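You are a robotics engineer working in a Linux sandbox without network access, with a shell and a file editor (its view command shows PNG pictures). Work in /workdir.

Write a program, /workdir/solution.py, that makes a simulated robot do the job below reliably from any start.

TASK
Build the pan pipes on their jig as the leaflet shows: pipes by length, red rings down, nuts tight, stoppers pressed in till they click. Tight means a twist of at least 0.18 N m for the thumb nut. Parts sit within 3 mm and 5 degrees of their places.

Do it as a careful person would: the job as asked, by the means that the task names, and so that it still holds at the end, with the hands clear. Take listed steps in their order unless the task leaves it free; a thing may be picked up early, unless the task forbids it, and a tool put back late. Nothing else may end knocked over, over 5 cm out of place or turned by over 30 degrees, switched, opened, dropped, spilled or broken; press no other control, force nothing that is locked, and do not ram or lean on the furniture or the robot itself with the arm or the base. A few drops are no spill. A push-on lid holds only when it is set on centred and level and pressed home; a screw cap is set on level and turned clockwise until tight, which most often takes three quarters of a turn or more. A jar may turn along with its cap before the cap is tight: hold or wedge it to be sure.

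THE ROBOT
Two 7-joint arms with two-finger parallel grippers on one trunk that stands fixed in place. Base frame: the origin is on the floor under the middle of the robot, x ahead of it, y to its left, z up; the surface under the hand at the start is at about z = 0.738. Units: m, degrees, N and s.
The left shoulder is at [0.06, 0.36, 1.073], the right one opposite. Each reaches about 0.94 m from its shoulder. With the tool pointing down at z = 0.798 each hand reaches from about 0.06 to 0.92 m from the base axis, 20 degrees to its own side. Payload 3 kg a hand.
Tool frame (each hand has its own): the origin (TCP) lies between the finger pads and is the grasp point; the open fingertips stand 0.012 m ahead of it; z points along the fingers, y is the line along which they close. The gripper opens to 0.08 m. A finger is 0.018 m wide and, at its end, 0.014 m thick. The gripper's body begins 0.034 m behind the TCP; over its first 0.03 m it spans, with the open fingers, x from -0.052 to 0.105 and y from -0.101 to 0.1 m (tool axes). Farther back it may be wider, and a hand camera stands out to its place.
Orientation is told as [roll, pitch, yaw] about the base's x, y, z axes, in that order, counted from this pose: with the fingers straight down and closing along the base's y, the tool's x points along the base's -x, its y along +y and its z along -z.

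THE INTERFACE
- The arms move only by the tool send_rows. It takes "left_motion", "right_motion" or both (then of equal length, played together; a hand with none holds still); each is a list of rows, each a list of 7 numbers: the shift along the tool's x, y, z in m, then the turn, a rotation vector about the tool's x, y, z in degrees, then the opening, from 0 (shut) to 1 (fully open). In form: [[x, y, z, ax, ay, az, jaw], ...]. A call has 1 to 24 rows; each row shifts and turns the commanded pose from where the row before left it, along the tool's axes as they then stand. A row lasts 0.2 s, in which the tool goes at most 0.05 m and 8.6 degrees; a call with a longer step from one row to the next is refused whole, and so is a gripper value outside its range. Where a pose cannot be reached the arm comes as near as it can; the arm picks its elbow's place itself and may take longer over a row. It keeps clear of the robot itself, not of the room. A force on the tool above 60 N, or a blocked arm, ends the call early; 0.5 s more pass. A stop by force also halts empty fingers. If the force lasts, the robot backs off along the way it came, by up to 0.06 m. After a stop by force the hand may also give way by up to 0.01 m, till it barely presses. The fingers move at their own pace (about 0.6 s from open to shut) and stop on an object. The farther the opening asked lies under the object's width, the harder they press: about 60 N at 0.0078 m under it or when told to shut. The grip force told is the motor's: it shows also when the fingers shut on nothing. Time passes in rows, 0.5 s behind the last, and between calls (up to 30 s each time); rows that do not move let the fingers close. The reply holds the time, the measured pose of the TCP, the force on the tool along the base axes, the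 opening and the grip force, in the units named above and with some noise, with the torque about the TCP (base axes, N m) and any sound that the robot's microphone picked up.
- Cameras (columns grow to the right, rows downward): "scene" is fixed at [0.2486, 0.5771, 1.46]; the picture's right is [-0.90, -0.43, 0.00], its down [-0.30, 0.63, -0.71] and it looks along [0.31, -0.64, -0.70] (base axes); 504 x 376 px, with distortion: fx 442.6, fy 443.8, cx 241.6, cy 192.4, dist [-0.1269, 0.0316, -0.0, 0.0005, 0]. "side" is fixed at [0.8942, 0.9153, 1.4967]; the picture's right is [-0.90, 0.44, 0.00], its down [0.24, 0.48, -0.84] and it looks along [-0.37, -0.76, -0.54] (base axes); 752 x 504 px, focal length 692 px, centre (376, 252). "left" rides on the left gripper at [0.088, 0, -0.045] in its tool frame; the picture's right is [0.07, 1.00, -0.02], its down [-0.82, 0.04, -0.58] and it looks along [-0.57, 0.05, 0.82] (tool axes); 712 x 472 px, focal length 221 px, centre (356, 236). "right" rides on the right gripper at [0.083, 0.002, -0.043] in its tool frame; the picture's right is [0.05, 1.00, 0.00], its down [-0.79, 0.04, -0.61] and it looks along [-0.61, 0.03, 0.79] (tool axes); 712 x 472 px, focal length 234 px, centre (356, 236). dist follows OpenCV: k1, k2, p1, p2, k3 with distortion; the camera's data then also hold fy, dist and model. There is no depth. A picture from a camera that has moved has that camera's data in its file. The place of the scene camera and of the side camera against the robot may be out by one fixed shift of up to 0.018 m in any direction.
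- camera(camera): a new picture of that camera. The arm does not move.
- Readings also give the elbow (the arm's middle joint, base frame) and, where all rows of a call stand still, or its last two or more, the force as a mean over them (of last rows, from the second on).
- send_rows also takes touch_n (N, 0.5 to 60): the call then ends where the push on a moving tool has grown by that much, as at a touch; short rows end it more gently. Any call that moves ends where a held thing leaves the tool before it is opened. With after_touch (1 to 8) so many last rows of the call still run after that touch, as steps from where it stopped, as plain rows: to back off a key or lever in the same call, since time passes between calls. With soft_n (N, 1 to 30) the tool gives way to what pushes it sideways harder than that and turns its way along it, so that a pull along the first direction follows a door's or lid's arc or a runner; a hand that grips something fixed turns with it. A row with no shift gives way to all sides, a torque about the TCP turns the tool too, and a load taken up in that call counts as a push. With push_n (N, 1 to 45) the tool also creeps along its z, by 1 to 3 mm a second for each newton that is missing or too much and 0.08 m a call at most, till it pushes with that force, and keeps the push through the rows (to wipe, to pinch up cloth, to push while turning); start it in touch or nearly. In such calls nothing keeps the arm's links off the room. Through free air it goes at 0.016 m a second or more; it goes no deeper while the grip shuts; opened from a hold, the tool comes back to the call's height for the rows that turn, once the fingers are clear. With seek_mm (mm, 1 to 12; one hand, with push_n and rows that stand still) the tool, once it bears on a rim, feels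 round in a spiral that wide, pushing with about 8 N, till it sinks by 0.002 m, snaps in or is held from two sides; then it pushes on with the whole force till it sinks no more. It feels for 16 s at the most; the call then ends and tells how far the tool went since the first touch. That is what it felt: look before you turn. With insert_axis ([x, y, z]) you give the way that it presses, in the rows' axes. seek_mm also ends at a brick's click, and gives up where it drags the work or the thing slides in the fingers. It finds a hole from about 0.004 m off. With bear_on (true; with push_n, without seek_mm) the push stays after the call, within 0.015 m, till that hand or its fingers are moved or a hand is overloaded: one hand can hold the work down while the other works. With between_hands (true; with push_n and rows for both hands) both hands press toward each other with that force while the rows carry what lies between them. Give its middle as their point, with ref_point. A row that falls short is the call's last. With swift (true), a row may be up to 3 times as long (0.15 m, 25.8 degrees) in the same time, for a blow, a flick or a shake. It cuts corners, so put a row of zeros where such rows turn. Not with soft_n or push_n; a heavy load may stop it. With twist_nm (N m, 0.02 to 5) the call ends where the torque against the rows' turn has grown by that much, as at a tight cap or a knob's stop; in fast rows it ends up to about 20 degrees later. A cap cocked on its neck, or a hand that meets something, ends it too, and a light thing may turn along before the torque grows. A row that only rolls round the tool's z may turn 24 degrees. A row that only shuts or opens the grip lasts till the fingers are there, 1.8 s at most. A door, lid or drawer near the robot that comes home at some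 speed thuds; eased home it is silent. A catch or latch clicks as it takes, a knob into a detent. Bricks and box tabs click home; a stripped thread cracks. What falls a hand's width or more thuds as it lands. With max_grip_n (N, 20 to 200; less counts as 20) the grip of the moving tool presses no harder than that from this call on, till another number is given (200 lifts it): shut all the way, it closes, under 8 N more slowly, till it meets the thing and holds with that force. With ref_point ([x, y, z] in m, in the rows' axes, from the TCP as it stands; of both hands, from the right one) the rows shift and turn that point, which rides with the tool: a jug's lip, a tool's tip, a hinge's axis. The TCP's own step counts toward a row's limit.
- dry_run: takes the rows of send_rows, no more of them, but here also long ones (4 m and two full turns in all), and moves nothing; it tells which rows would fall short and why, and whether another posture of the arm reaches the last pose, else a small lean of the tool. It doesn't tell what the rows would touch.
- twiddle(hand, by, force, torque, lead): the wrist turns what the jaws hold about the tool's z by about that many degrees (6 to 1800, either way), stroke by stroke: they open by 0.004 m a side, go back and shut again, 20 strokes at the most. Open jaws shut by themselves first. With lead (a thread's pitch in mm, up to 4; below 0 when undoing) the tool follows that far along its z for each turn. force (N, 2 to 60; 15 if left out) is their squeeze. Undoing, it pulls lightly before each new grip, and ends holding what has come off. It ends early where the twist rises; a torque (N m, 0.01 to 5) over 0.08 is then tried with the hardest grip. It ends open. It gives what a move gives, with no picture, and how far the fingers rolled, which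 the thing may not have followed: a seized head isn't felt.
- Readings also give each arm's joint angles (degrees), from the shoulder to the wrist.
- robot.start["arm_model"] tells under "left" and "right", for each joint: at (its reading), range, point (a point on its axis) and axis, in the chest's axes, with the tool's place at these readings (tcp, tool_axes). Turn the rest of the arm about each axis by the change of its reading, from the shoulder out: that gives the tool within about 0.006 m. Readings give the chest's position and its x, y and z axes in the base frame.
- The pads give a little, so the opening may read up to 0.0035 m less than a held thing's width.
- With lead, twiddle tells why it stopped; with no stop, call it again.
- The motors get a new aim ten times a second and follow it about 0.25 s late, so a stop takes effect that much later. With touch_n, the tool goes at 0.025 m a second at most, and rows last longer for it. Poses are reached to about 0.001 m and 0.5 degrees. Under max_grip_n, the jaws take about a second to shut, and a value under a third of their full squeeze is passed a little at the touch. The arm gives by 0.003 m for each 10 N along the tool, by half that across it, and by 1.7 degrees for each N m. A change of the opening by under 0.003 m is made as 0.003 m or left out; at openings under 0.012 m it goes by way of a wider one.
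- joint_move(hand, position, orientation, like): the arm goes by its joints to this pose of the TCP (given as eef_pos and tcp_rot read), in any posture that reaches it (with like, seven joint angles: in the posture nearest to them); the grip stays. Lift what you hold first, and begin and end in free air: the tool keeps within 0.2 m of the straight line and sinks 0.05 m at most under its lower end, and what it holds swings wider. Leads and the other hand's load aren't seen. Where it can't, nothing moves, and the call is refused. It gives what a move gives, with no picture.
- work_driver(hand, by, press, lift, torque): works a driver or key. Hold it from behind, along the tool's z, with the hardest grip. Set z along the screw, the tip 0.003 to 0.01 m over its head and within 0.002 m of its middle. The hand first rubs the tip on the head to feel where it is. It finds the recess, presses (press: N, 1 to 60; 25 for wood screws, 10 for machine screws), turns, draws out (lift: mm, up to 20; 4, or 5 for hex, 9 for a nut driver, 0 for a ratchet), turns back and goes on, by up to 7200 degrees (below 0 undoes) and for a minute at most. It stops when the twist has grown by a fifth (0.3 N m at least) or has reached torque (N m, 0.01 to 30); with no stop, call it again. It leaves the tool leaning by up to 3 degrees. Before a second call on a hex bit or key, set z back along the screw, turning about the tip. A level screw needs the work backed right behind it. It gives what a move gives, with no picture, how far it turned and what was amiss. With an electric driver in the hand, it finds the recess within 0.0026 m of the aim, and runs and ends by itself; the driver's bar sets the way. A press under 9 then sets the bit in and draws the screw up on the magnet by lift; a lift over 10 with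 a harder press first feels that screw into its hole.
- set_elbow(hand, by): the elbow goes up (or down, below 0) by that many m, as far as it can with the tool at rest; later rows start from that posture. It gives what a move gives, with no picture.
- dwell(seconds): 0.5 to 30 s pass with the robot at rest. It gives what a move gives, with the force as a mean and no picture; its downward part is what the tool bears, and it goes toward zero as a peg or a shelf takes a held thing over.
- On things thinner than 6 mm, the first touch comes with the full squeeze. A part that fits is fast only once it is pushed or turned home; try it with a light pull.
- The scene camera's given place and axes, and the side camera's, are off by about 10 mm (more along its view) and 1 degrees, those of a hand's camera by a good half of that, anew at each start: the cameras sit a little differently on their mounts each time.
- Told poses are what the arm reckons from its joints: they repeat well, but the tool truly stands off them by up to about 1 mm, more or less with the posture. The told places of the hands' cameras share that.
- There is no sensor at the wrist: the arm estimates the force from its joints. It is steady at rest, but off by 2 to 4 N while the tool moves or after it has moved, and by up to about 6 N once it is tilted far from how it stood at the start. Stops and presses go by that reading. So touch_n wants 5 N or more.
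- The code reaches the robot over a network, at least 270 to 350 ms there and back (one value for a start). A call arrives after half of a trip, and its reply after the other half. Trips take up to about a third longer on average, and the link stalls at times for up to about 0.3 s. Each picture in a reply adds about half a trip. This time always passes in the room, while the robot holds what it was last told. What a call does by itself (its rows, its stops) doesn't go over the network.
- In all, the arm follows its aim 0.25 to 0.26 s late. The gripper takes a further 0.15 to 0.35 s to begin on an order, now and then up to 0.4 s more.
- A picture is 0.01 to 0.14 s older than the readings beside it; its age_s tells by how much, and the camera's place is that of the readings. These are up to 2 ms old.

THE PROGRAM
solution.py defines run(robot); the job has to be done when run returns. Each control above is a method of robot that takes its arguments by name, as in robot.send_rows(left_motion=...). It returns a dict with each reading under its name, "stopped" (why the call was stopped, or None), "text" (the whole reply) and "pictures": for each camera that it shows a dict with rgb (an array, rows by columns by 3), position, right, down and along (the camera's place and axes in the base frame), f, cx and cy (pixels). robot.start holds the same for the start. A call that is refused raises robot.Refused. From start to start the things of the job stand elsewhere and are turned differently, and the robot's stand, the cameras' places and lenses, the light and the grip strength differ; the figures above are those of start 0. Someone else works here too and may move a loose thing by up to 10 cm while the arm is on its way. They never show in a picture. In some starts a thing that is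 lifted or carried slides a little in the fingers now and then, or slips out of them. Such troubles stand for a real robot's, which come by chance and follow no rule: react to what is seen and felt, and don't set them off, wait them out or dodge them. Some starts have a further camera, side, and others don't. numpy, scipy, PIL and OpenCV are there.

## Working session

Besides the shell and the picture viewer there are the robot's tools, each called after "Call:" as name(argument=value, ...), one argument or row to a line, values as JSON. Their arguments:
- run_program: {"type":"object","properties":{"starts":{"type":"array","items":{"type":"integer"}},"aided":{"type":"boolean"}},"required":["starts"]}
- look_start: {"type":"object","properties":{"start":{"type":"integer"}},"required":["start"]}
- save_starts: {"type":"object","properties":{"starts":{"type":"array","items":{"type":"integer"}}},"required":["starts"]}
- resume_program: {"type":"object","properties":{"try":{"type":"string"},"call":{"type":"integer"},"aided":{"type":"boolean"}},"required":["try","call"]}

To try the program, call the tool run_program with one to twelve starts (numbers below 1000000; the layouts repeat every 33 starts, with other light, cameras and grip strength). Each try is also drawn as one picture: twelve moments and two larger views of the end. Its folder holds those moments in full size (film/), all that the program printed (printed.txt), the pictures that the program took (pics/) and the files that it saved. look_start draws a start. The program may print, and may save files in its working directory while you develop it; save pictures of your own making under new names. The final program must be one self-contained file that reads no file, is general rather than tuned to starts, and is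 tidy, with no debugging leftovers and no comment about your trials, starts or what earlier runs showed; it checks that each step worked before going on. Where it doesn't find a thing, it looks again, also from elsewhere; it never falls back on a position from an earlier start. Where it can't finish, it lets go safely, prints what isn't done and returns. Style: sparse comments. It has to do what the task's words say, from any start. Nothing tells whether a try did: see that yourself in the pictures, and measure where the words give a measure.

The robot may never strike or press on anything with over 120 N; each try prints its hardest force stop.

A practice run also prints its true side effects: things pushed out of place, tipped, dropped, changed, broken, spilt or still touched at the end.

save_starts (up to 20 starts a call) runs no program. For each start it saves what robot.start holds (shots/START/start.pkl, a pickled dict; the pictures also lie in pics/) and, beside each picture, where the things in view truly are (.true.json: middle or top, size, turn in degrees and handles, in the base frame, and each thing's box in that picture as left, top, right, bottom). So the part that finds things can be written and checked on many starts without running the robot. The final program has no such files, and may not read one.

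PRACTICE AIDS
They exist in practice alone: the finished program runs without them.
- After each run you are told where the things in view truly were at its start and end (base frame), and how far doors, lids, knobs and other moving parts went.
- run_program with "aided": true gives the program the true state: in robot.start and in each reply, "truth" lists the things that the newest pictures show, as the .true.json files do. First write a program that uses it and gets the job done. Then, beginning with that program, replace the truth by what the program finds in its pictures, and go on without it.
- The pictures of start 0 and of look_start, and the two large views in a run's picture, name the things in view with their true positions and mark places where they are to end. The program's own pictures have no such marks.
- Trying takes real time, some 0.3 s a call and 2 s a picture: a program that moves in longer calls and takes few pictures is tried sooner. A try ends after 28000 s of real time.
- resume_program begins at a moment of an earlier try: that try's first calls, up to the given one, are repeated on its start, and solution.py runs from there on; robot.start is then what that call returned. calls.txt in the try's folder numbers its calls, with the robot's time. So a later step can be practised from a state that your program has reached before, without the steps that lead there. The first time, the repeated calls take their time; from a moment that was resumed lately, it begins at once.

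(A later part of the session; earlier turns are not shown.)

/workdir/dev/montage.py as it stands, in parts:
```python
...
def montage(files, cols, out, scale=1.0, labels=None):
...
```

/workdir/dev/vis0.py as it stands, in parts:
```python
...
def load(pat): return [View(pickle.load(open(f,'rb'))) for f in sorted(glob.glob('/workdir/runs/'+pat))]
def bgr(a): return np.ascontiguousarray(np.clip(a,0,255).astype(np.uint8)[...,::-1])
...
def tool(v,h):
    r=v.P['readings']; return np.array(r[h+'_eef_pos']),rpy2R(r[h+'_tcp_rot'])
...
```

```bash
cd /workdir && cat dev/vis0.py && cat dev/montage.py dev/truth.py && cat solution.py | tail -80
```

```text
import numpy as np, cv2, pickle, glob
from scipy.spatial.transform import Rotation as Rot
from scipy.optimize import least_squares
from base0 import rpy2R
class View:
    def __init__(s,P,cal=None):
        s.P=P; s.img=P['rgb'].astype(np.float32); s.f=P['f']; s.c=np.array([P['cx'],P['cy']])-.5
        U,_,Vt=np.linalg.svd(np.array([P['right'],P['down'],P['along']]).T); s.R0=U@Vt; s.p0=np.array(P['position'],float)
        s.set(np.zeros(6) if cal is None else cal)
    def set(s,cal):
        s.p=s.p0+s.R0@cal[:3]; s.R=s.R0@Rot.from_rotvec(cal[3:6]).as_matrix(); return s
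    def proj(s,X):
        Y=(np.asarray(X)-s.p)@s.R; return s.c+s.f*Y[...,:2]/np.maximum(Y[...,2:],1e-3)
    def ray(s,uv):
        uv=np.asarray(uv,float); return np.concatenate([(uv-s.c)/s.f,np.ones(uv.shape[:-1]+(1,))],-1)@s.R.T
    def plane(s,uv,z):
        d=s.ray(uv); return s.p+d*((z-s.p[2])/d[...,2:])
    def ortho(s,z,c,half,res,img=None):
        x,y=np.meshgrid(np.arange(half[0],-half[0],-res)+c[0],np.arange(half[1],-half[1],-res)+c[1],indexing='ij')
        uv=s.proj(np.stack([x,y,np.full_like(x,z)],-1)).astype('f4')
        return cv2.remap(s.img if img is None else img,uv[...,0],uv[...,1],cv2.INTER_CUBIC),x,y
def load(pat): return [View(pickle.load(open(f,'rb'))) for f in sorted(glob.glob('/workdir/runs/'+pat))]
def bgr(a): return np.ascontiguousarray(np.clip(a,0,255).astype(np.uint8)[...,::-1])
def sample(img,uv):
    uv=np.asarray(uv,'f4'); sh=uv.shape[:-1]; q=uv.reshape(-1,sh[-1],2) if uv.ndim>2 else uv.reshape(1,-1,2)
    return cv2.remap(img,q,None,cv2.INTER_CUBIC,borderMode=cv2.BORDER_REPLICATE).reshape(sh+img.shape[2:])
def circle(c,r,n=32):
    a=np.arange(n)*2*np.pi/n; N=np.stack([np.cos(a),np.sin(a),0*a],1)
    return np.asarray(c)+r*N, np.stack([-N[:,1],N[:,0],0*a],1), N
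def edges(v,P,T,N,reach,w):
    uv=v.proj(P); t=v.proj(P+1e-4*T)-uv; n=t[:,::-1]*[1,-1]; n/=np.linalg.norm(n,axis=1,keepdims=True)+1e-12
    n*=np.sign(((v.proj(P+1e-4*N)-uv)*n).sum(1))[:,None]
    s=np.arange(-reach-1.5,reach+1.6,.25)
    prof=sample(v.img,uv[:,None]+s[:,None]*n[:,None])
    k=np.arange(-6,7)*.25; k=k*np.exp(-k*k/(2*.6**2)); k/=np.abs(k).sum()/2
    g=np.lib.stride_tricks.sliding_window_view(prof,13,axis=1)@k
    g=-(g@np.asarray(w,float)) if w is not None else np.linalg.norm(g,axis=2)
    s=s[6:-6]; i=g.argmax(1); ok=(i>0)&(i<len(s)-1); i=np.clip(i,1,len(s)-2); j=np.arange(len(i))
    a,b,c=g[j,i-1],g[j,i],g[j,i+1]
    d=s[i]+.25*np.clip(.5*(a-c)/np.minimum(a-2*b+c,-1e-6),-1,1)
    ok&=(uv>3).all(1)&(uv<np.array(v.img.shape[1::-1])-4).all(1)
    return uv+d[:,None]*n,n,np.where(ok,b,0)
def fit_circle(v,c,r,w,reach=(3,1.5,1.5)):
    c=np.array(c,float)
    for re in reach:
        P,T,N=circle(c,r,40); e,n,st=edges(v,P,T,N,re,w); ok=st>2
        if ok.sum()<20: return None
        X=v.plane(e[ok],c[2])[:,:2]; wt=np.ones(len(X)); px=np.linalg.norm(c-v.p)/v.f
        for it in range(5):
            D=X-c[:2]; d=np.linalg.norm(D,axis=1); A=np.c_[D/d[:,None],np.ones(len(d))]
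            x=np.linalg.lstsq(A*wt[:,None],(d-r)*wt,rcond=None)[0]; c[:2]+=x[:2]; r+=x[2]
            res=(np.linalg.norm(X-c[:2],axis=1)-r)/px; wt=1/np.sqrt(1+(res/.25)**2)
    return c,r,(np.abs(res)<.4).sum()/40
def find_holes(v,z,c,half,radii,thr=.6,res=.001):
    O,x,y=v.ortho(z,c,half,res); L=cv2.GaussianBlur(np.log(np.maximum(O[...,0],0)+10),(0,0),.8)
    gx=cv2.Sobel(L,cv2.CV_32F,1,0)/8; gy=cv2.Sobel(L,cv2.CV_32F,0,1)/8; m=np.hypot(gx,gy)+.015; gx/=m; gy/=m
    S=[]
    for r in radii:
        r=r/res; k=np.arange(-int(r+3),int(r+3)+1); X,Y=np.meshgrid(k,k); d=np.hypot(X,Y)+1e-9; W=np.exp(-(d-r)**2/.8); W/=W.sum()
        S.append(cv2.filter2D(gx,-1,W*X/d)+cv2.filter2D(gy,-1,W*Y/d))
    S=np.array(S); B=S.max(0); I=S.argmax(0)
    pk=(B==cv2.dilate(B,np.ones((9,9))))&(B>thr)
    return [(np.array([x[i,j],y[i,j],z]),radii[I[i,j]],B[i,j]) for i,j in zip(*np.nonzero(pk))]
def tri(vs,uvs):
    A=np.zeros((3,3)); b=np.zeros(3)
    for v,uv in zip(vs,uvs):
        d=v.ray(uv); d/=np.linalg.norm(d); M=np.eye(3)-np.outer(d,d); A+=M; b+=M@v.p
    return np.linalg.solve(A,b)
def observe(V,c,z=.76):
    obs=[]
    for v in V:
        o=[]
        for p,r,s in find_holes(v,z,c,(.14,.28),[.005,.006,.007,.008,.009,.0105]):
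            if (v.p[2]-z)/np.linalg.norm(v.p-p)<.6: continue
            f=fit_circle(v,p,r,(-1,0,0))
            if f and f[2]>.8: o.append((v.proj(f[0]),f[1]/(v.p[2]-z)))
        obs.append(o)
    return obs
def tracks(V,obs,z,tol):
    T=[]
    for i,(v,o) in enumerate(zip(V,obs)):
        if not o: continue
        uv=np.array([a for a,_ in o]); rr=np.array([a for _,a in o])*(v.p[2]-z)
        X=v.plane(uv,np.where(rr>.0075,z+.005,z-.005)[:,None])[:,:2]
        if T:
            C=np.array([t['c'] for t in T]); D=C[:,None]-X[None]; same=np.abs(np.array([t['r'] for t in T])[:,None]-rr)<.0015
            cand=D[(np.linalg.norm(D,axis=2)<.03)&same]
            sc=[np.exp(-((D-s)**2).sum(2)/.004**2)[same].sum() for s in cand]; X=X+cand[np.argmax(sc)]
        for k in range(len(o)):
            d=[np.linalg.norm(t['c']-X[k])+(abs(t['r']-rr[k])>.0015) for t in T]
            if d and min(d)<tol: T[np.argmin(d)]['o'].append((i,*o[k]))
            else: T.append(dict(c=X[k],r=rr[k],o=[(i,*o[k])]))
    return [t['o'] for t in T if len(t['o'])>=3]
def calibrate(V,T):
    def res(cal):
        for v in V: v.set(cal)
        out=[]
        for t in T:
            X=tri([V[i] for i,_,_ in t],[u for _,u,_ in t])
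            out+=[V[i].proj(X)-u for i,u,_ in t]
        return np.concatenate(out)
    r=least_squares(res,np.zeros(6),loss='soft_l1',f_scale=.3,x_scale=.001)
    e=res(r.x); return r.x,e,np.sqrt(np.diag(np.linalg.inv(r.jac.T@r.jac)))*e.std()
def tool(v,h):
    r=v.P['readings']; return np.array(r[h+'_eef_pos']),rpy2R(r[h+'_tcp_rot'])
np.set_printoptions(precision=2,suppress=True,linewidth=170)
def seg(a,b,N,n=8):
    a=np.array(a,float);b=np.array(b,float); t=(np.arange(n)+.5)/n
    return a+t[:,None]*(b-a),np.tile((b-a)/np.linalg.norm(b-a),(n,1)),np.tile(np.array(N,float),(n,1))
def cat(L): return [np.concatenate(x) for x in zip(*L)]
def fit(model,q,V,reaches,w=None,thr=4):
    q=np.array(q,float)
    for re in reaches:
        E=[edges(v,*model(q,v),re,w) for v in V]
        def res(q): return np.concatenate([(((v.proj(model(q,v)[0])-e)*n).sum(1))[s>thr] for v,(e,n,s) in zip(V,E)])
        r=least_squares(res,q,loss='cauchy',f_scale=max(.3,re/6),x_scale=.001); q=r.x
    print('med',np.median(abs(r.fun)).round(2),len(r.fun)); return q
def draw(v,P,k=3,m=25):
    im=cv2.resize(bgr(v.img*1.3),None,fx=k,fy=k,interpolation=cv2.INTER_CUBIC); uv=(v.proj(P)+.5)*k-.5
    for u in uv: cv2.circle(im,tuple(int(round(x)) for x in u),1,(255,255,0),-1)
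    lo=np.maximum(uv.min(0).astype(int)-m,0); hi=uv.max(0).astype(int)+m
    return cv2.rotate(im[lo[1]:hi[1],lo[0]:hi[0]],cv2.ROTATE_180)
def cyl(v,a,b,r,top=True,bot=True,n=8):
    a=np.array(a,float);b=np.array(b,float); d=(b-a)/np.linalg.norm(b-a); e=v.p-a; e-=d*(e@d); D=np.linalg.norm(e); e/=D; f=np.cross(d,e); al=np.arccos(min(r/D,1)); L=[]
    for s in (1,-1):
        N=e*np.cos(al)+s*f*np.sin(al); L.append(seg(a+r*N,b+r*N,N,n))
    for c,s,on in ((a,-1,bot),(b,1,top)):
        if not on: continue
        t=np.linspace(-.85,.85,n); t=np.pi+t*(np.pi-al) if (v.p-c)@d*s>0 else t*al
        N=np.cos(t)[:,None]*e+np.sin(t)[:,None]*f; L.append((c+r*N,np.cross(d,N),N))
    return cat(L)
import sys, cv2, numpy as np
def montage(files, cols, out, scale=1.0, labels=None):
    ims=[cv2.imread(f) if isinstance(f,str) else f for f in files]
    ims=[cv2.resize(i,None,fx=scale,fy=scale,interpolation=cv2.INTER_AREA if scale<1 else cv2.INTER_CUBIC) for i in ims]
    h=max(i.shape[0] for i in ims); w=max(i.shape[1] for i in ims)
    rows=(len(ims)+cols-1)//cols
    M=np.zeros((rows*h,cols*w,3),np.uint8)
    for k,i in enumerate(ims):
        r,c=divmod(k,cols)
        M[r*h:r*h+i.shape[0],c*w:c*w+i.shape[1]]=i
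        t=labels[k] if labels else (files[k][-28:] if isinstance(files[k],str) else str(k))
        cv2.putText(M,t,(c*w+3,r*h+14),0,0.45,(0,255,255),1)
    cv2.imwrite(out,M)
if __name__=='__main__':
    montage(sys.argv[4:],int(sys.argv[2]),sys.argv[1],float(sys.argv[3]))
import json,glob
def things(s):
    th={}
    for f in glob.glob(f'/workdir/shots/{s}/pics/*.true.json'):
        for t in json.load(open(f))['things']:
            th[(t['name'],tuple(t.get('centre',t.get('top',[]))))]=t
    return list(th.values())
def rpy2R(r): return Rot.from_euler('xyz',r,degrees=True).as_matrix()@R0
def log(*a): print(*a,file=open('log.txt','a'))
N=[0]
class Arm:
    def __init__(s,robot,h):
        s.r=robot; s.h=h; s.last=robot.start; s.jaw=min(1,s.last[h+'_finger_gap']/.08) if s.last[h+'_grasp_force']<5 else 0; s.sync()
    def pose(s): return np.array(s.last[s.h+'_eef_pos'],float), rpy2R(s.last[s.h+'_tcp_rot'])
    def sync(s): s.p,s.R=s.pose()
    def show(s,tag=''):
        L=s.last; h=s.h
        ex={k:v for k,v in L.items() if not k.startswith(('left_','right_','chest','left joints','right joints','stopped in')) and k not in('text','pictures','truth','time','arm_model') and v}
        ex={k:(v[:70] if isinstance(v,str) else v) for k,v in ex.items()}; known=[l for l in L['text'].split('\n') if ':' not in l]
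        log(tag,L['time'],np.array(L[h+'_eef_pos'])*1000,L[h+'_tcp_rot'],'F',L[h+'_ft_force'],'T',L[h+'_ft_torque'],'gap',L[h+'_finger_gap'],L[h+'_grasp_force'],ex,known or '')
    def send(s,rows,tag='',**kw):
        s.last=s.r.send_rows(**{s.h+'_motion':[[float(x) for x in r] for r in rows]},**kw)
        if s.last['stopped'] or 'push_n' in kw or 'soft_n' in kw: s.sync()
        if tag or s.last['stopped']: s.show(tag)
    def go(s,p1=None,R1=None,gap=None,d=None,step=.045,ang=8.,still=0,tag='',**kw):
        p1=s.p+d if d is not None else s.p if p1 is None else np.array(p1,float)
        R1=s.R if R1 is None else np.array(R1,float)
        if R1.shape==(3,): R1=rpy2R(R1)
        if gap is not None: s.jaw=gap/.08
        rv=Rot.from_matrix(s.R.T@R1).as_rotvec()
        n=max(1,int(np.ceil(np.linalg.norm(p1-s.p)/step)),int(np.ceil(np.degrees(np.linalg.norm(rv))/ang)))
        rows=[];Rc=s.R
        for i in range(n):
            rows.append([*(Rc.T@(p1-s.p)/n),*np.degrees(rv/n),s.jaw]); Rc=Rc@Rot.from_rotvec(rv/n).as_matrix()
        rows+=[[0]*6+[s.jaw]]*still
        s.p,s.R=p1,R1
        for i in range(0,len(rows),24):
            s.send(rows[i:i+24],tag,**kw)
            if s.last['stopped']: break
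    def fine(s,p,R,tag=''):
        s.go(p,R,still=3); s.sync(); s.go(p,R,still=2,tag=tag)
    def call(s,name,**kw):
        s.last=getattr(s.r,name)(**kw); s.sync(); s.show(name)
    def pic(s,tag='',c=None):
        c=c or s.h; r=s.r.camera(camera=c); P=dict(r['pictures'][c]); P['readings']={k:v for k,v in s.last.items() if k not in('pictures','arm_model')}; P['truth']=r.get('truth')
        pickle.dump(P,open(f'p{N[0]:03d}_{c}_{tag}.pkl','wb')); N[0]+=1
        return P
    def true(s,name,tag=''):
        th=s.pic(tag)['truth']; th=th['things'] if isinstance(th,dict) else th
        t=min([t for t in th if name in t['name']],key=lambda t:np.linalg.norm(np.array(t['centre'])[:2]-s.p[:2]),default=None)
        log('  TRUE',t and (t['name'],t['centre'],t['yaw'],t['tilt'],t['foot_top_z'],{k:v for k,v in t.items() if k not in('name','centre','yaw','tilt','foot_top_z','box','size')}))
def run(robot):
    robot.start.update(robot.dwell(seconds=.5))
    L=Arm(robot,'left'); R=Arm(robot,'right')
    def roll(a,n=1,still=1,**kw):
        R.send([[0,0,0,0,0,a,R.jaw]]*n+[[0]*6+[R.jaw]]*still,**kw); R.sync()
        log('roll',a*n,R.last['right_tcp_rot'][2],R.last['right_ft_torque'][2],[ (k,v) for k,v in R.last.items() if 'sound' in k or 'hear' in k])
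    for a in (-10,-10,2,2,2,10,-2,-2,-2): roll(a)
    roll(2,10,twist_nm=.1)
    R.go(gap=0,max_grip_n=60,tag='grip')
    for i in range(8): roll(4)
    R.true('nut')
    R.go(gap=.04,tag='open'); R.go(d=[0,0,.16],still=3,tag='up'); R.true('plain')
    # pipe 3 (158) -> hole 2
    u=np.array([np.cos(np.radians(82.75)),np.sin(np.radians(82.75)),0]); c=np.array([.602,-.0247,0])
    R.go([.605,-.264,1.0],[0,0,83],gap=.03); R.fine([.605,-.264,.925],[0,0,83],tag='above'); R.pic('pre')
    R.go([.605,-.264,.900],step=.015,still=2,tag='down'); R.go(gap=0,max_grip_n=25,tag='grip'); R.true('cane','held')
    R.go(d=[0,0,.14],still=2); R.true('cane','held')
    h=c+u*.02255*1.5
    R.go([.54,-.2,1.04]); R.go(h+[0,0,1.04]); R.fine(h+[0,0,.985],[0,0,83],tag='over'); R.true('cane','held')
    R.go(d=[0,0,-.072],step=.003,touch_n=6,tag='touch'); R.true('cane','held')
    R.go(gap=.03,tag='open'); R.go(d=[0,0,.06],still=3); R.true('cane','placed')
    # upright stopper in its ring
    R.go([.519,.104,.98],[0,0,20]); R.fine([.519,.1042,.795],[0,0,20],tag='above'); R.pic('pre')
    R.go([.519,.1042,.771],step=.012,still=2,tag='down'); R.go(gap=0,max_grip_n=40,tag='grip'); R.true('stopper','held')
    R.go(d=[0,0,.21],still=2); R.true('stopper','held')
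    R.go(h+[0,0,.98],[0,0,83]); R.fine(h+[0,0,.955],[0,0,83],tag='over'); R.true('stopper','held')
    R.go(d=[0,0,-.02],step=.001,touch_n=6,tag='touch'); R.true('stopper','held'); R.true('cane')
    for f in (8,15,25,35,45):
        R.go(still=8,push_n=f,tag='push%d'%f); R.true('stopper','held')
    R.go(gap=.03,tag='open'); R.go(d=[0,0,.06],still=3); R.true('stopper','placed'); R.true('cane')
    # tallest pipe stood on the mat
    R.go([.45,-.4,1.1])
    L.go([.69,.218,1.05],[0,0,0],gap=.03); L.fine([.69,.218,.965],[0,0,0],tag='above')
    L.go([.69,.218,.935],step=.015,still=2,tag='down'); L.go(gap=0,max_grip_n=25,tag='grip'); L.true('cane','held')
    L.go(d=[0,0,.2],still=2); L.go([.45,.1,1.135],[0,0,-40]); L.go([.45,.1,.945],still=3,tag='over'); L.true('cane','held')
    L.go(d=[0,0,-.02],step=.001,touch_n=5,tag='touch'); L.go(gap=.03,tag='open'); L.go(d=[0,0,.06],step=.01,still=3); L.true('cane','placed')
```

View /workdir/start0/pics/000_side.png

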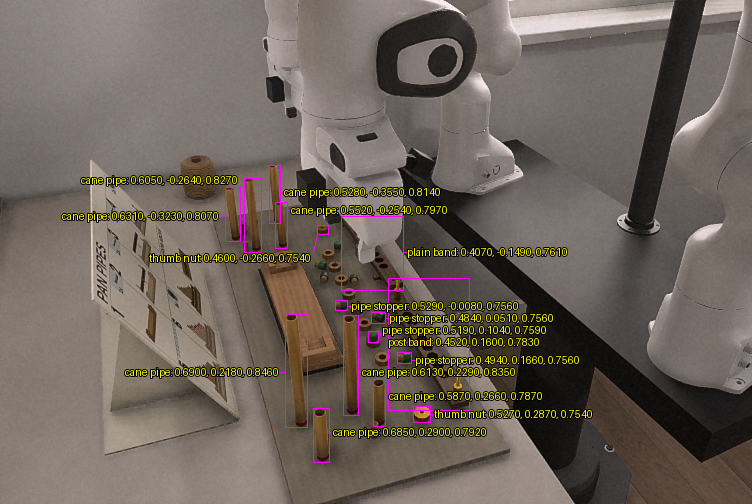

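```bash
cd /workdir && ls runs/005_start1 runs/006_start0 runs/007_start0 runs/008_start0 runs/004_start0 runs/002_start0 | head -230 | tr '\n' ' '; ls shots; ls shots/1 shots/1/pics; cat shots/1/pics/000_scene.true.json | head -c 2500
```

```text
runs/002_start0: calls.txt film film.png p000_right_leaf.pkl p001_right_leaf.pkl p002_right_leaf.pkl p003_right_leaf.pkl p004_right_leaf.pkl p005_right_leaf.pkl p006_right_leaf.pkl p007_right_jig.pkl p008_right_jig.pkl p009_right_jig.pkl p010_right_stop.pkl p011_right_stop.pkl p012_right_post.pkl p013_right_plain.pkl p014_right_pipes.pkl pics printed.txt solution.py  runs/004_start0: calls.txt film film.png p000_right_cal.pkl p001_right_cal.pkl p002_right_cal.pkl p003_right_cal.pkl p004_right_cal.pkl p005_right_cal.pkl p006_right_cal.pkl p007_right_cal.pkl p008_right_cal.pkl p009_right_cal.pkl p010_right_cal.pkl p011_right_cal.pkl p012_left_cal.pkl p013_left_cal.pkl p014_left_cal.pkl p015_left_cal.pkl p016_left_cal.pkl p017_left_cal.pkl p018_left_cal.pkl p019_left_cal.pkl p020_left_cal.pkl p021_left_cal.pkl p022_left_cal.pkl p023_left_cal.pkl p024_left_hand.pkl p025_left_hand.pkl p026_left_hand.pkl p027_left_hand.pkl p028_left_hand.pkl p029_left_hand.pkl p030_right_own.pkl p031_left_pad.pkl p032_left_pad.pkl p033_left_pad.pkl pics printed.txt solution.py  runs/005_start1: calls.txt film film.png log.txt p000_left_over.pkl p001_right_over.pkl p002_right_cal.pkl p003_right_cal.pkl p004_right_cal.pkl p005_right_cal.pkl p006_right_cal.pkl p007_right_pipes.pkl p008_right_pipes.pkl p009_right_pipes.pkl p010_left_cal.pkl p011_left_cal.pkl p012_left_cal.pkl p013_left_cal.pkl p014_left_cal.pkl p015_left_pipes.pkl p016_left_pipes.pkl p017_left_pipes.pkl pics printed.txt solution.py  runs/006_start0: calls.txt film film.png log.txt p000_left_pre.pkl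 p001_left_held.pkl p002_left_held.pkl p003_left_held.pkl p004_left_held.pkl p005_left_held.pkl p006_left_placed.pkl p007_right_pre.pkl p008_right_held.pkl p009_right_side.pkl p010_right_held.pkl p011_right_held.pkl p012_right_held.pkl p013_right_placed.pkl pics printed.txt solution.py  runs/007_start0: calls.txt film film.png log.txt p000_right_pre.pkl p001_right_held.pkl p002_right_held.pkl p003_right_held.pkl p004_right_held.pkl p005_right_tw.pkl p006_right_tw.pkl p007_right_tw.pkl p008_right_tw.pkl p009_right_placed.pkl pics printed.txt solution.py  runs/008_start0: calls.txt film film.png log.txt p000_right_.pkl p001_right_.pkl p002_right_pre.pkl p003_right_held.pkl p004_right_held.pkl p005_right_held.pkl p006_right_held.pkl p007_right_placed.pkl p008_right_pre.pkl p009_right_held.pkl p010_right_held.pkl p011_right_held.pkl p012_right_held.pkl p013_right_.pkl p014_right_held.pkl p015_right_held.pkl p016_right_held.pkl p017_right_held.pkl p018_right_held.pkl p019_right_placed.pkl p020_right_.pkl p021_left_held.pkl p022_left_held.pkl p023_left_placed.pkl pics printed.txt solution.py 0
1
10
11
13
14
15
16
17
18
19
2
3
33
34
35
36
37
4
40
43
5
6
66
67
7
8
9
shots/1:
pics
start.pkl

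shots/1/pics:
000_left.json
000_left.png
000_left.true.json
000_right.json
000_right.png
000_right.true.json
000_scene.json
000_scene.png
000_scene.true.json
000_side.json
000_side.png
000_side.true.json
{"time_s": 0.0, "things": [{"name": "post band", "centre": [0.526, 0.188, 0.774], "size": [0.29, 0.029, 0.056], "yaw": 92.0, "tilt": 0, "foot_top_z": [0.746, 0.802], "box": [202, 236, 313, 352]}, {"name": "plain band", "centre": [0.546, -0.163, 0.748], "size": [0.29, 0.029, 0.012], "yaw": 102.0, "tilt": 2, "foot_top_z": [0.738, 0.759], "box": [324, 170, 374, 245]}, {"name": "cane pipe", "centre": [0.737, -0.283, 0.839], "size": [0.017, 0.016, 0.202], "yaw": 17.0, "tilt": 0, "foot_top_z": [0.738, 0.94], "box": [312, 92, 324, 162]}, {"name": "cane pipe", "centre": [0.788, -0.311, 0.828], "size": [0.017, 0.016, 0.179], "yaw": 167.0, "tilt": 0, "foot_top_z": [0.738, 0.918], "box": [303, 92, 313, 149]}, {"name": "cane pipe", "centre": [0.659, 0.259, 0.819], "size": [0.017, 0.016, 0.161], "yaw": -15.0, "tilt": 0, "foot_top_z": [0.738, 0.9], "box": [172, 218, 193, 287]}, {"name": "cane pipe", "centre": [0.723, 0.358, 0.805], "size": [0.017, 0.016, 0.135], "yaw": -83.0, "tilt": 0, "foot_top_z": [0.738, 0.873], "box": [107, 242, 133, 300]}, {"name": "cane pipe", "centre": [0.753, 0.283, 0.799], "size": [0.017, 0.016, 0.121], "yaw": 12.0, "tilt": 0, "foot_top_z": [0.738, 0.859], "box": [134, 220, 154, 270]}, {"name": "cane pipe", "centre": [0.725, -0.222, 0.789], "size": [0.017, 0.016, 0.101], "yaw": 35.0, "tilt": 0, "foot_top_z": [0.738, 0.839], "box": [303, 137, 312, 172]}, {"name": "cane pipe", "centre": [0.787, -0.228, 0.783], "size": [0.017, 0.016, 0.09], "yaw": -146.0, "tilt": 0, "foot_top_z": [0.738, 0.828], "box": [287, 132, 294, 163]}, {"name": "cane pipe", "centre": [0.662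, 0.31, 0.778], "size": [0.017, 0.016, 0.081], "yaw": -6.0, "tilt": 0, "foot_top_z": [0.738, 0.819], "box": [155, 267, 171, 302]}, {"name": "thumb nut", "centre": [0.587, 0.245, 0.744], "size": [0.025, 0.025, 0.012], "yaw": -174.0, "tilt": 0, "foot_top_z": [0.738, 0.751], "box": [212, 290, 226, 304]}, {"name": "thumb nut", "centre": [0.615, -0.264, 0.744], "size": [0.025, 0.025, 0.012], "yaw": -110.0, "tilt": 0, "foot_top_z": [0.738, 0.751], "box": [344, 172, 354, 180]}, {"name": "pipe stopper", "centre": [0.588, 0.193, 0.746], "size": [0.017, 0.017, 0.022], "yaw": 0.0, "tilt": 93, "foot_top_z": [0.737, 0.755], "box": [232, 274, 244, 285]}, {"name": "pipe stopper", "centre": [0.583, 0.155, 0.746], "size": [0.017, 0.017, 0.022], "yaw": -88.0, "tilt": 93, "foot_top_z": [0.737, 0.755], "box": [247, 265, 259, 276]}, {"name": "pipe stopper", "centre": [0.647, 0.056, 0.746], "size": [0.017, 0.0
```

```bash
cd /workdir/dev && python3 -c "
from vis0 import *
from montage import montage
V=load('005_start1/p00[0-9]*.pkl')
montage([cv2.rotate(bgr(v.img),cv2.ROTATE_180) for v in [V[0],V[2],V[3],V[7],V[8],V[9]]],2,'/tmp/m.png',1.0)
for v in V: print(tool(v,'right')[0], v.P['readings']['right_tcp_rot'])
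"; tail -30 ../runs/005_start1/solution.py
```

```text
[ 0.58 -0.24  1.11] [-0.2, 29.9, -0.1]
[ 0.58 -0.24  1.11] [-0.2, 29.9, -0.1]
[ 0.64 -0.02  0.87] [0.1, 30.1, 0.1]
[ 0.54 -0.02  0.89] [0.0, -4.9, 0.1]
[ 0.62 -0.03  0.9 ] [0.0, 5.1, 99.8]
[0.63 0.   0.89] [-0.1, 29.9, 50.2]
[0.59 0.02 0.9 ] [-0.2, 5.2, -60.3]
[ 0.71 -0.17  1.06] [0.1, 26.6, -0.4]
[ 0.72 -0.26  1.06] [-0.3, 28.4, -0.5]
[ 0.68 -0.26  1.02] [0.2, 0.1, 0.3]
            if s.last['stopped']: print('STOP',s.last['stopped']); break
        return s.last
    def pic(s,c,tag=''):
        r=s.r.camera(camera=c); P=r['pictures'][c]
        P=dict(P); P['readings']={k:v for k,v in s.last.items() if k not in('pictures','arm_model')}; P['truth']=r.get('truth')
        pickle.dump(P,open(f'p{s.n:03d}_{c}_{tag}.pkl','wb')); s.n+=1
        return r
CAM=np.array([.085,0,-.044]); AX=np.array([-.59,0,.807])
def aim(target,dist,rpy):
    R=rpy2R(rpy); return np.array(target)-R@AX*dist-R@CAM,R
def run(robot):
    b=Bot(robot)
    th=robot.start['truth']; th=th['things'] if isinstance(th,dict) else th
    c=np.array([t['centre'] for t in th if t['name']=='cane pipe']); m=c.mean(0); m[2]=.75
    b.go('left',[0.58,0.16,1.11],[0,30,0]) if b.pose('left')[0][1]<.16 else None
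    b.go('right',[0.58,-0.24,1.11],[0,30,0])
    b.go('left',[0.58,0.16,1.11],[0,30,0])
    b.pic('left','over'); b.pic('right','over')
    b.go('left',[0.45,0.45,1.12],[0,0,0])
    for h,sg in (('right',-1),('left',1)):
        tg=m+[-.12,sg*.04,0]
        for off,d,rpy in [((0,0,0),.2,(0,30,0)),((0,0,0),.24,(0,-5,0)),((0,-sg*.03,0),.24,(0,5,-sg*100)),((0,0,0),.22,(0,30,-sg*50)),((0,0,0),.24,(0,5,sg*60))]:
            p,R=aim(tg+off,d,rpy)
            if abs(b.pose(h)[0][2]-1.11)<.03: b.go(h,[p[0],p[1],1.08],R)
            b.go(h,p,R); b.last=robot.dwell(seconds=.5); b.pic(h,'cal')
            print(h,p.round(4),b.last[h+'_eef_pos'],b.last[h+'_tcp_rot'],b.last[h+'_joint angles'],file=open('log.txt','a'))
        b.go(h,[p[0],p[1],1.08],[0,0,0])
        for off,rpy in [((0,sg*.22,.31),(0,30,0)),((0,sg*.34,.31),(0,30,0)),((-.05,sg*.28,.27),(0,0,0))]:
            b.go(h,m+off,rpy); b.last=robot.dwell(seconds=.5); b.pic(h,'pipes')
        b.go(h,[0.45,sg*0.45,1.12],[0,0,0])
```

View /tmp/m.png

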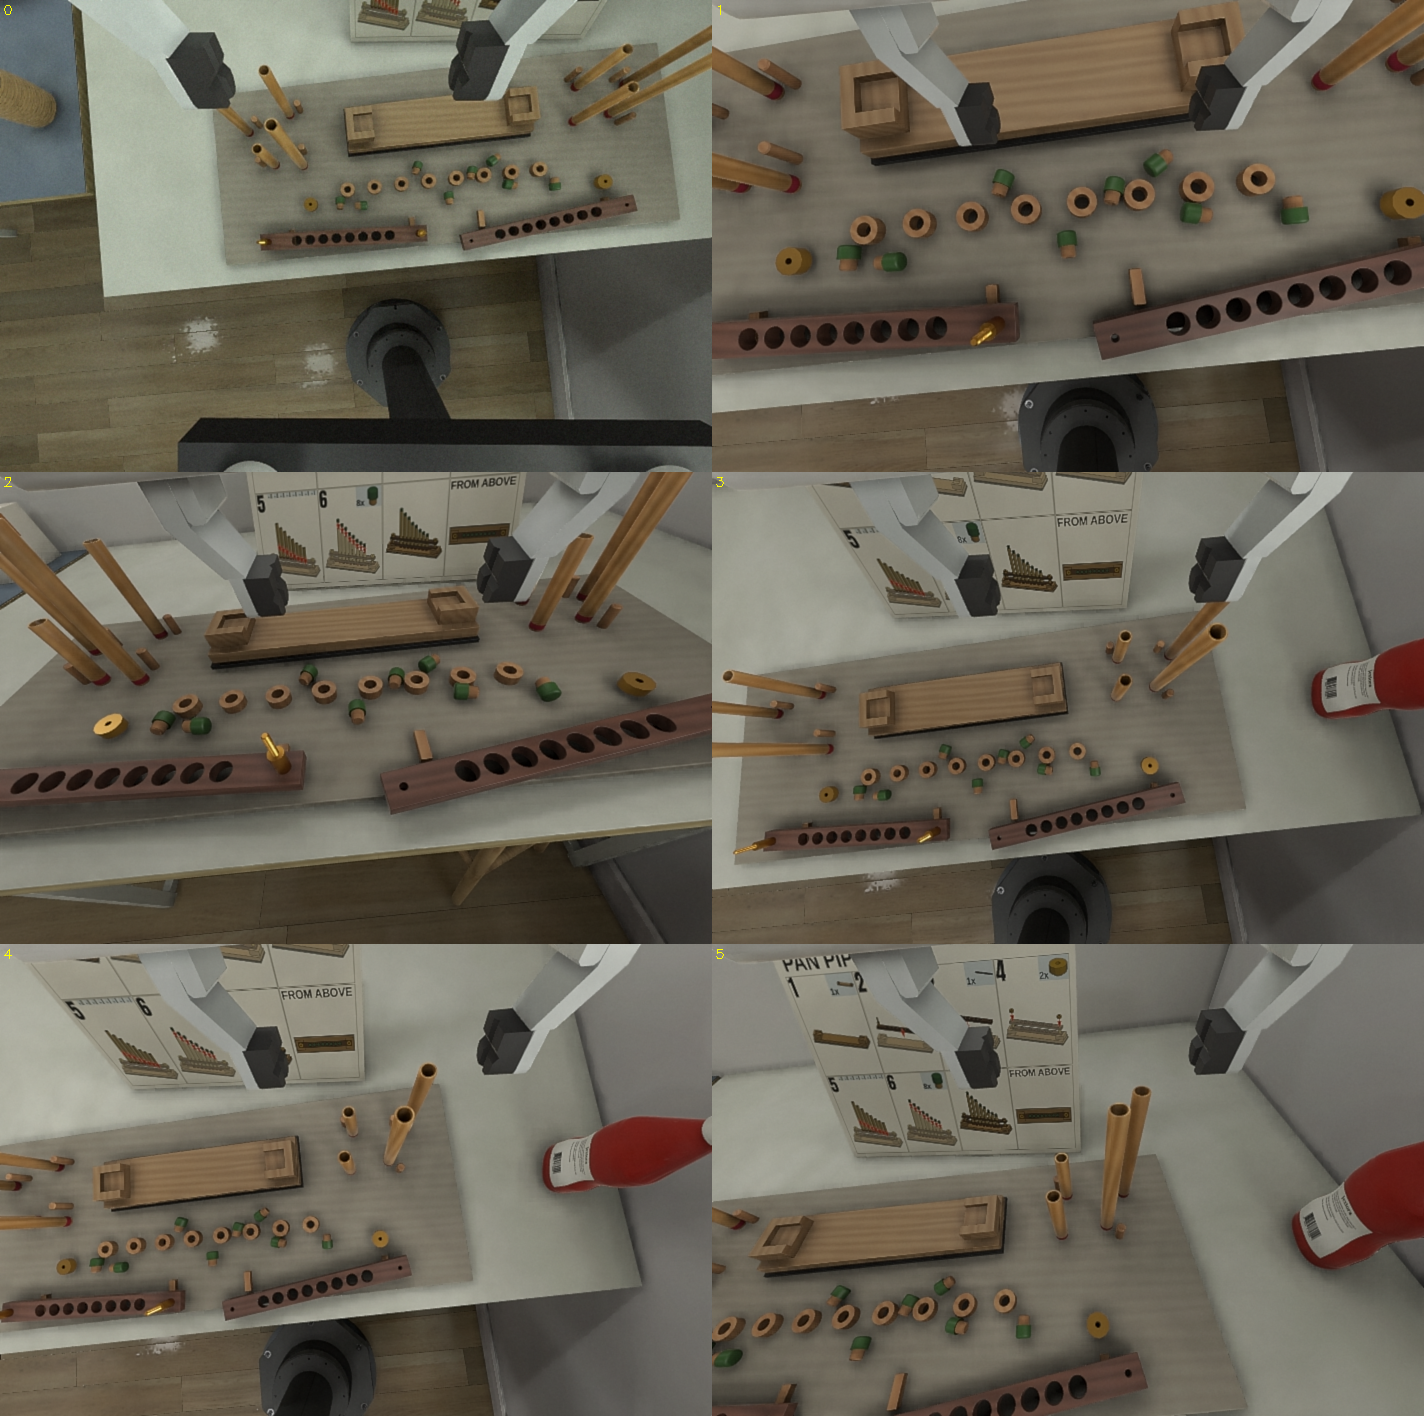

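```bash
cd /workdir/dev
python3 -c "
from vis0 import *
from montage import montage
V=load('008_start0/p00[2589]*.pkl')+load('008_start0/p011*.pkl')+load('002_start0/p011*.pkl')+load('006_start0/p00[3]*.pkl')+load('006_start0/p010*.pkl')
montage([cv2.rotate(bgr(v.img*1.2),cv2.ROTATE_180)[20:420,166:546] for v in V],4,'/tmp/m.png',1.0)
"
```

```text
(no output)
```

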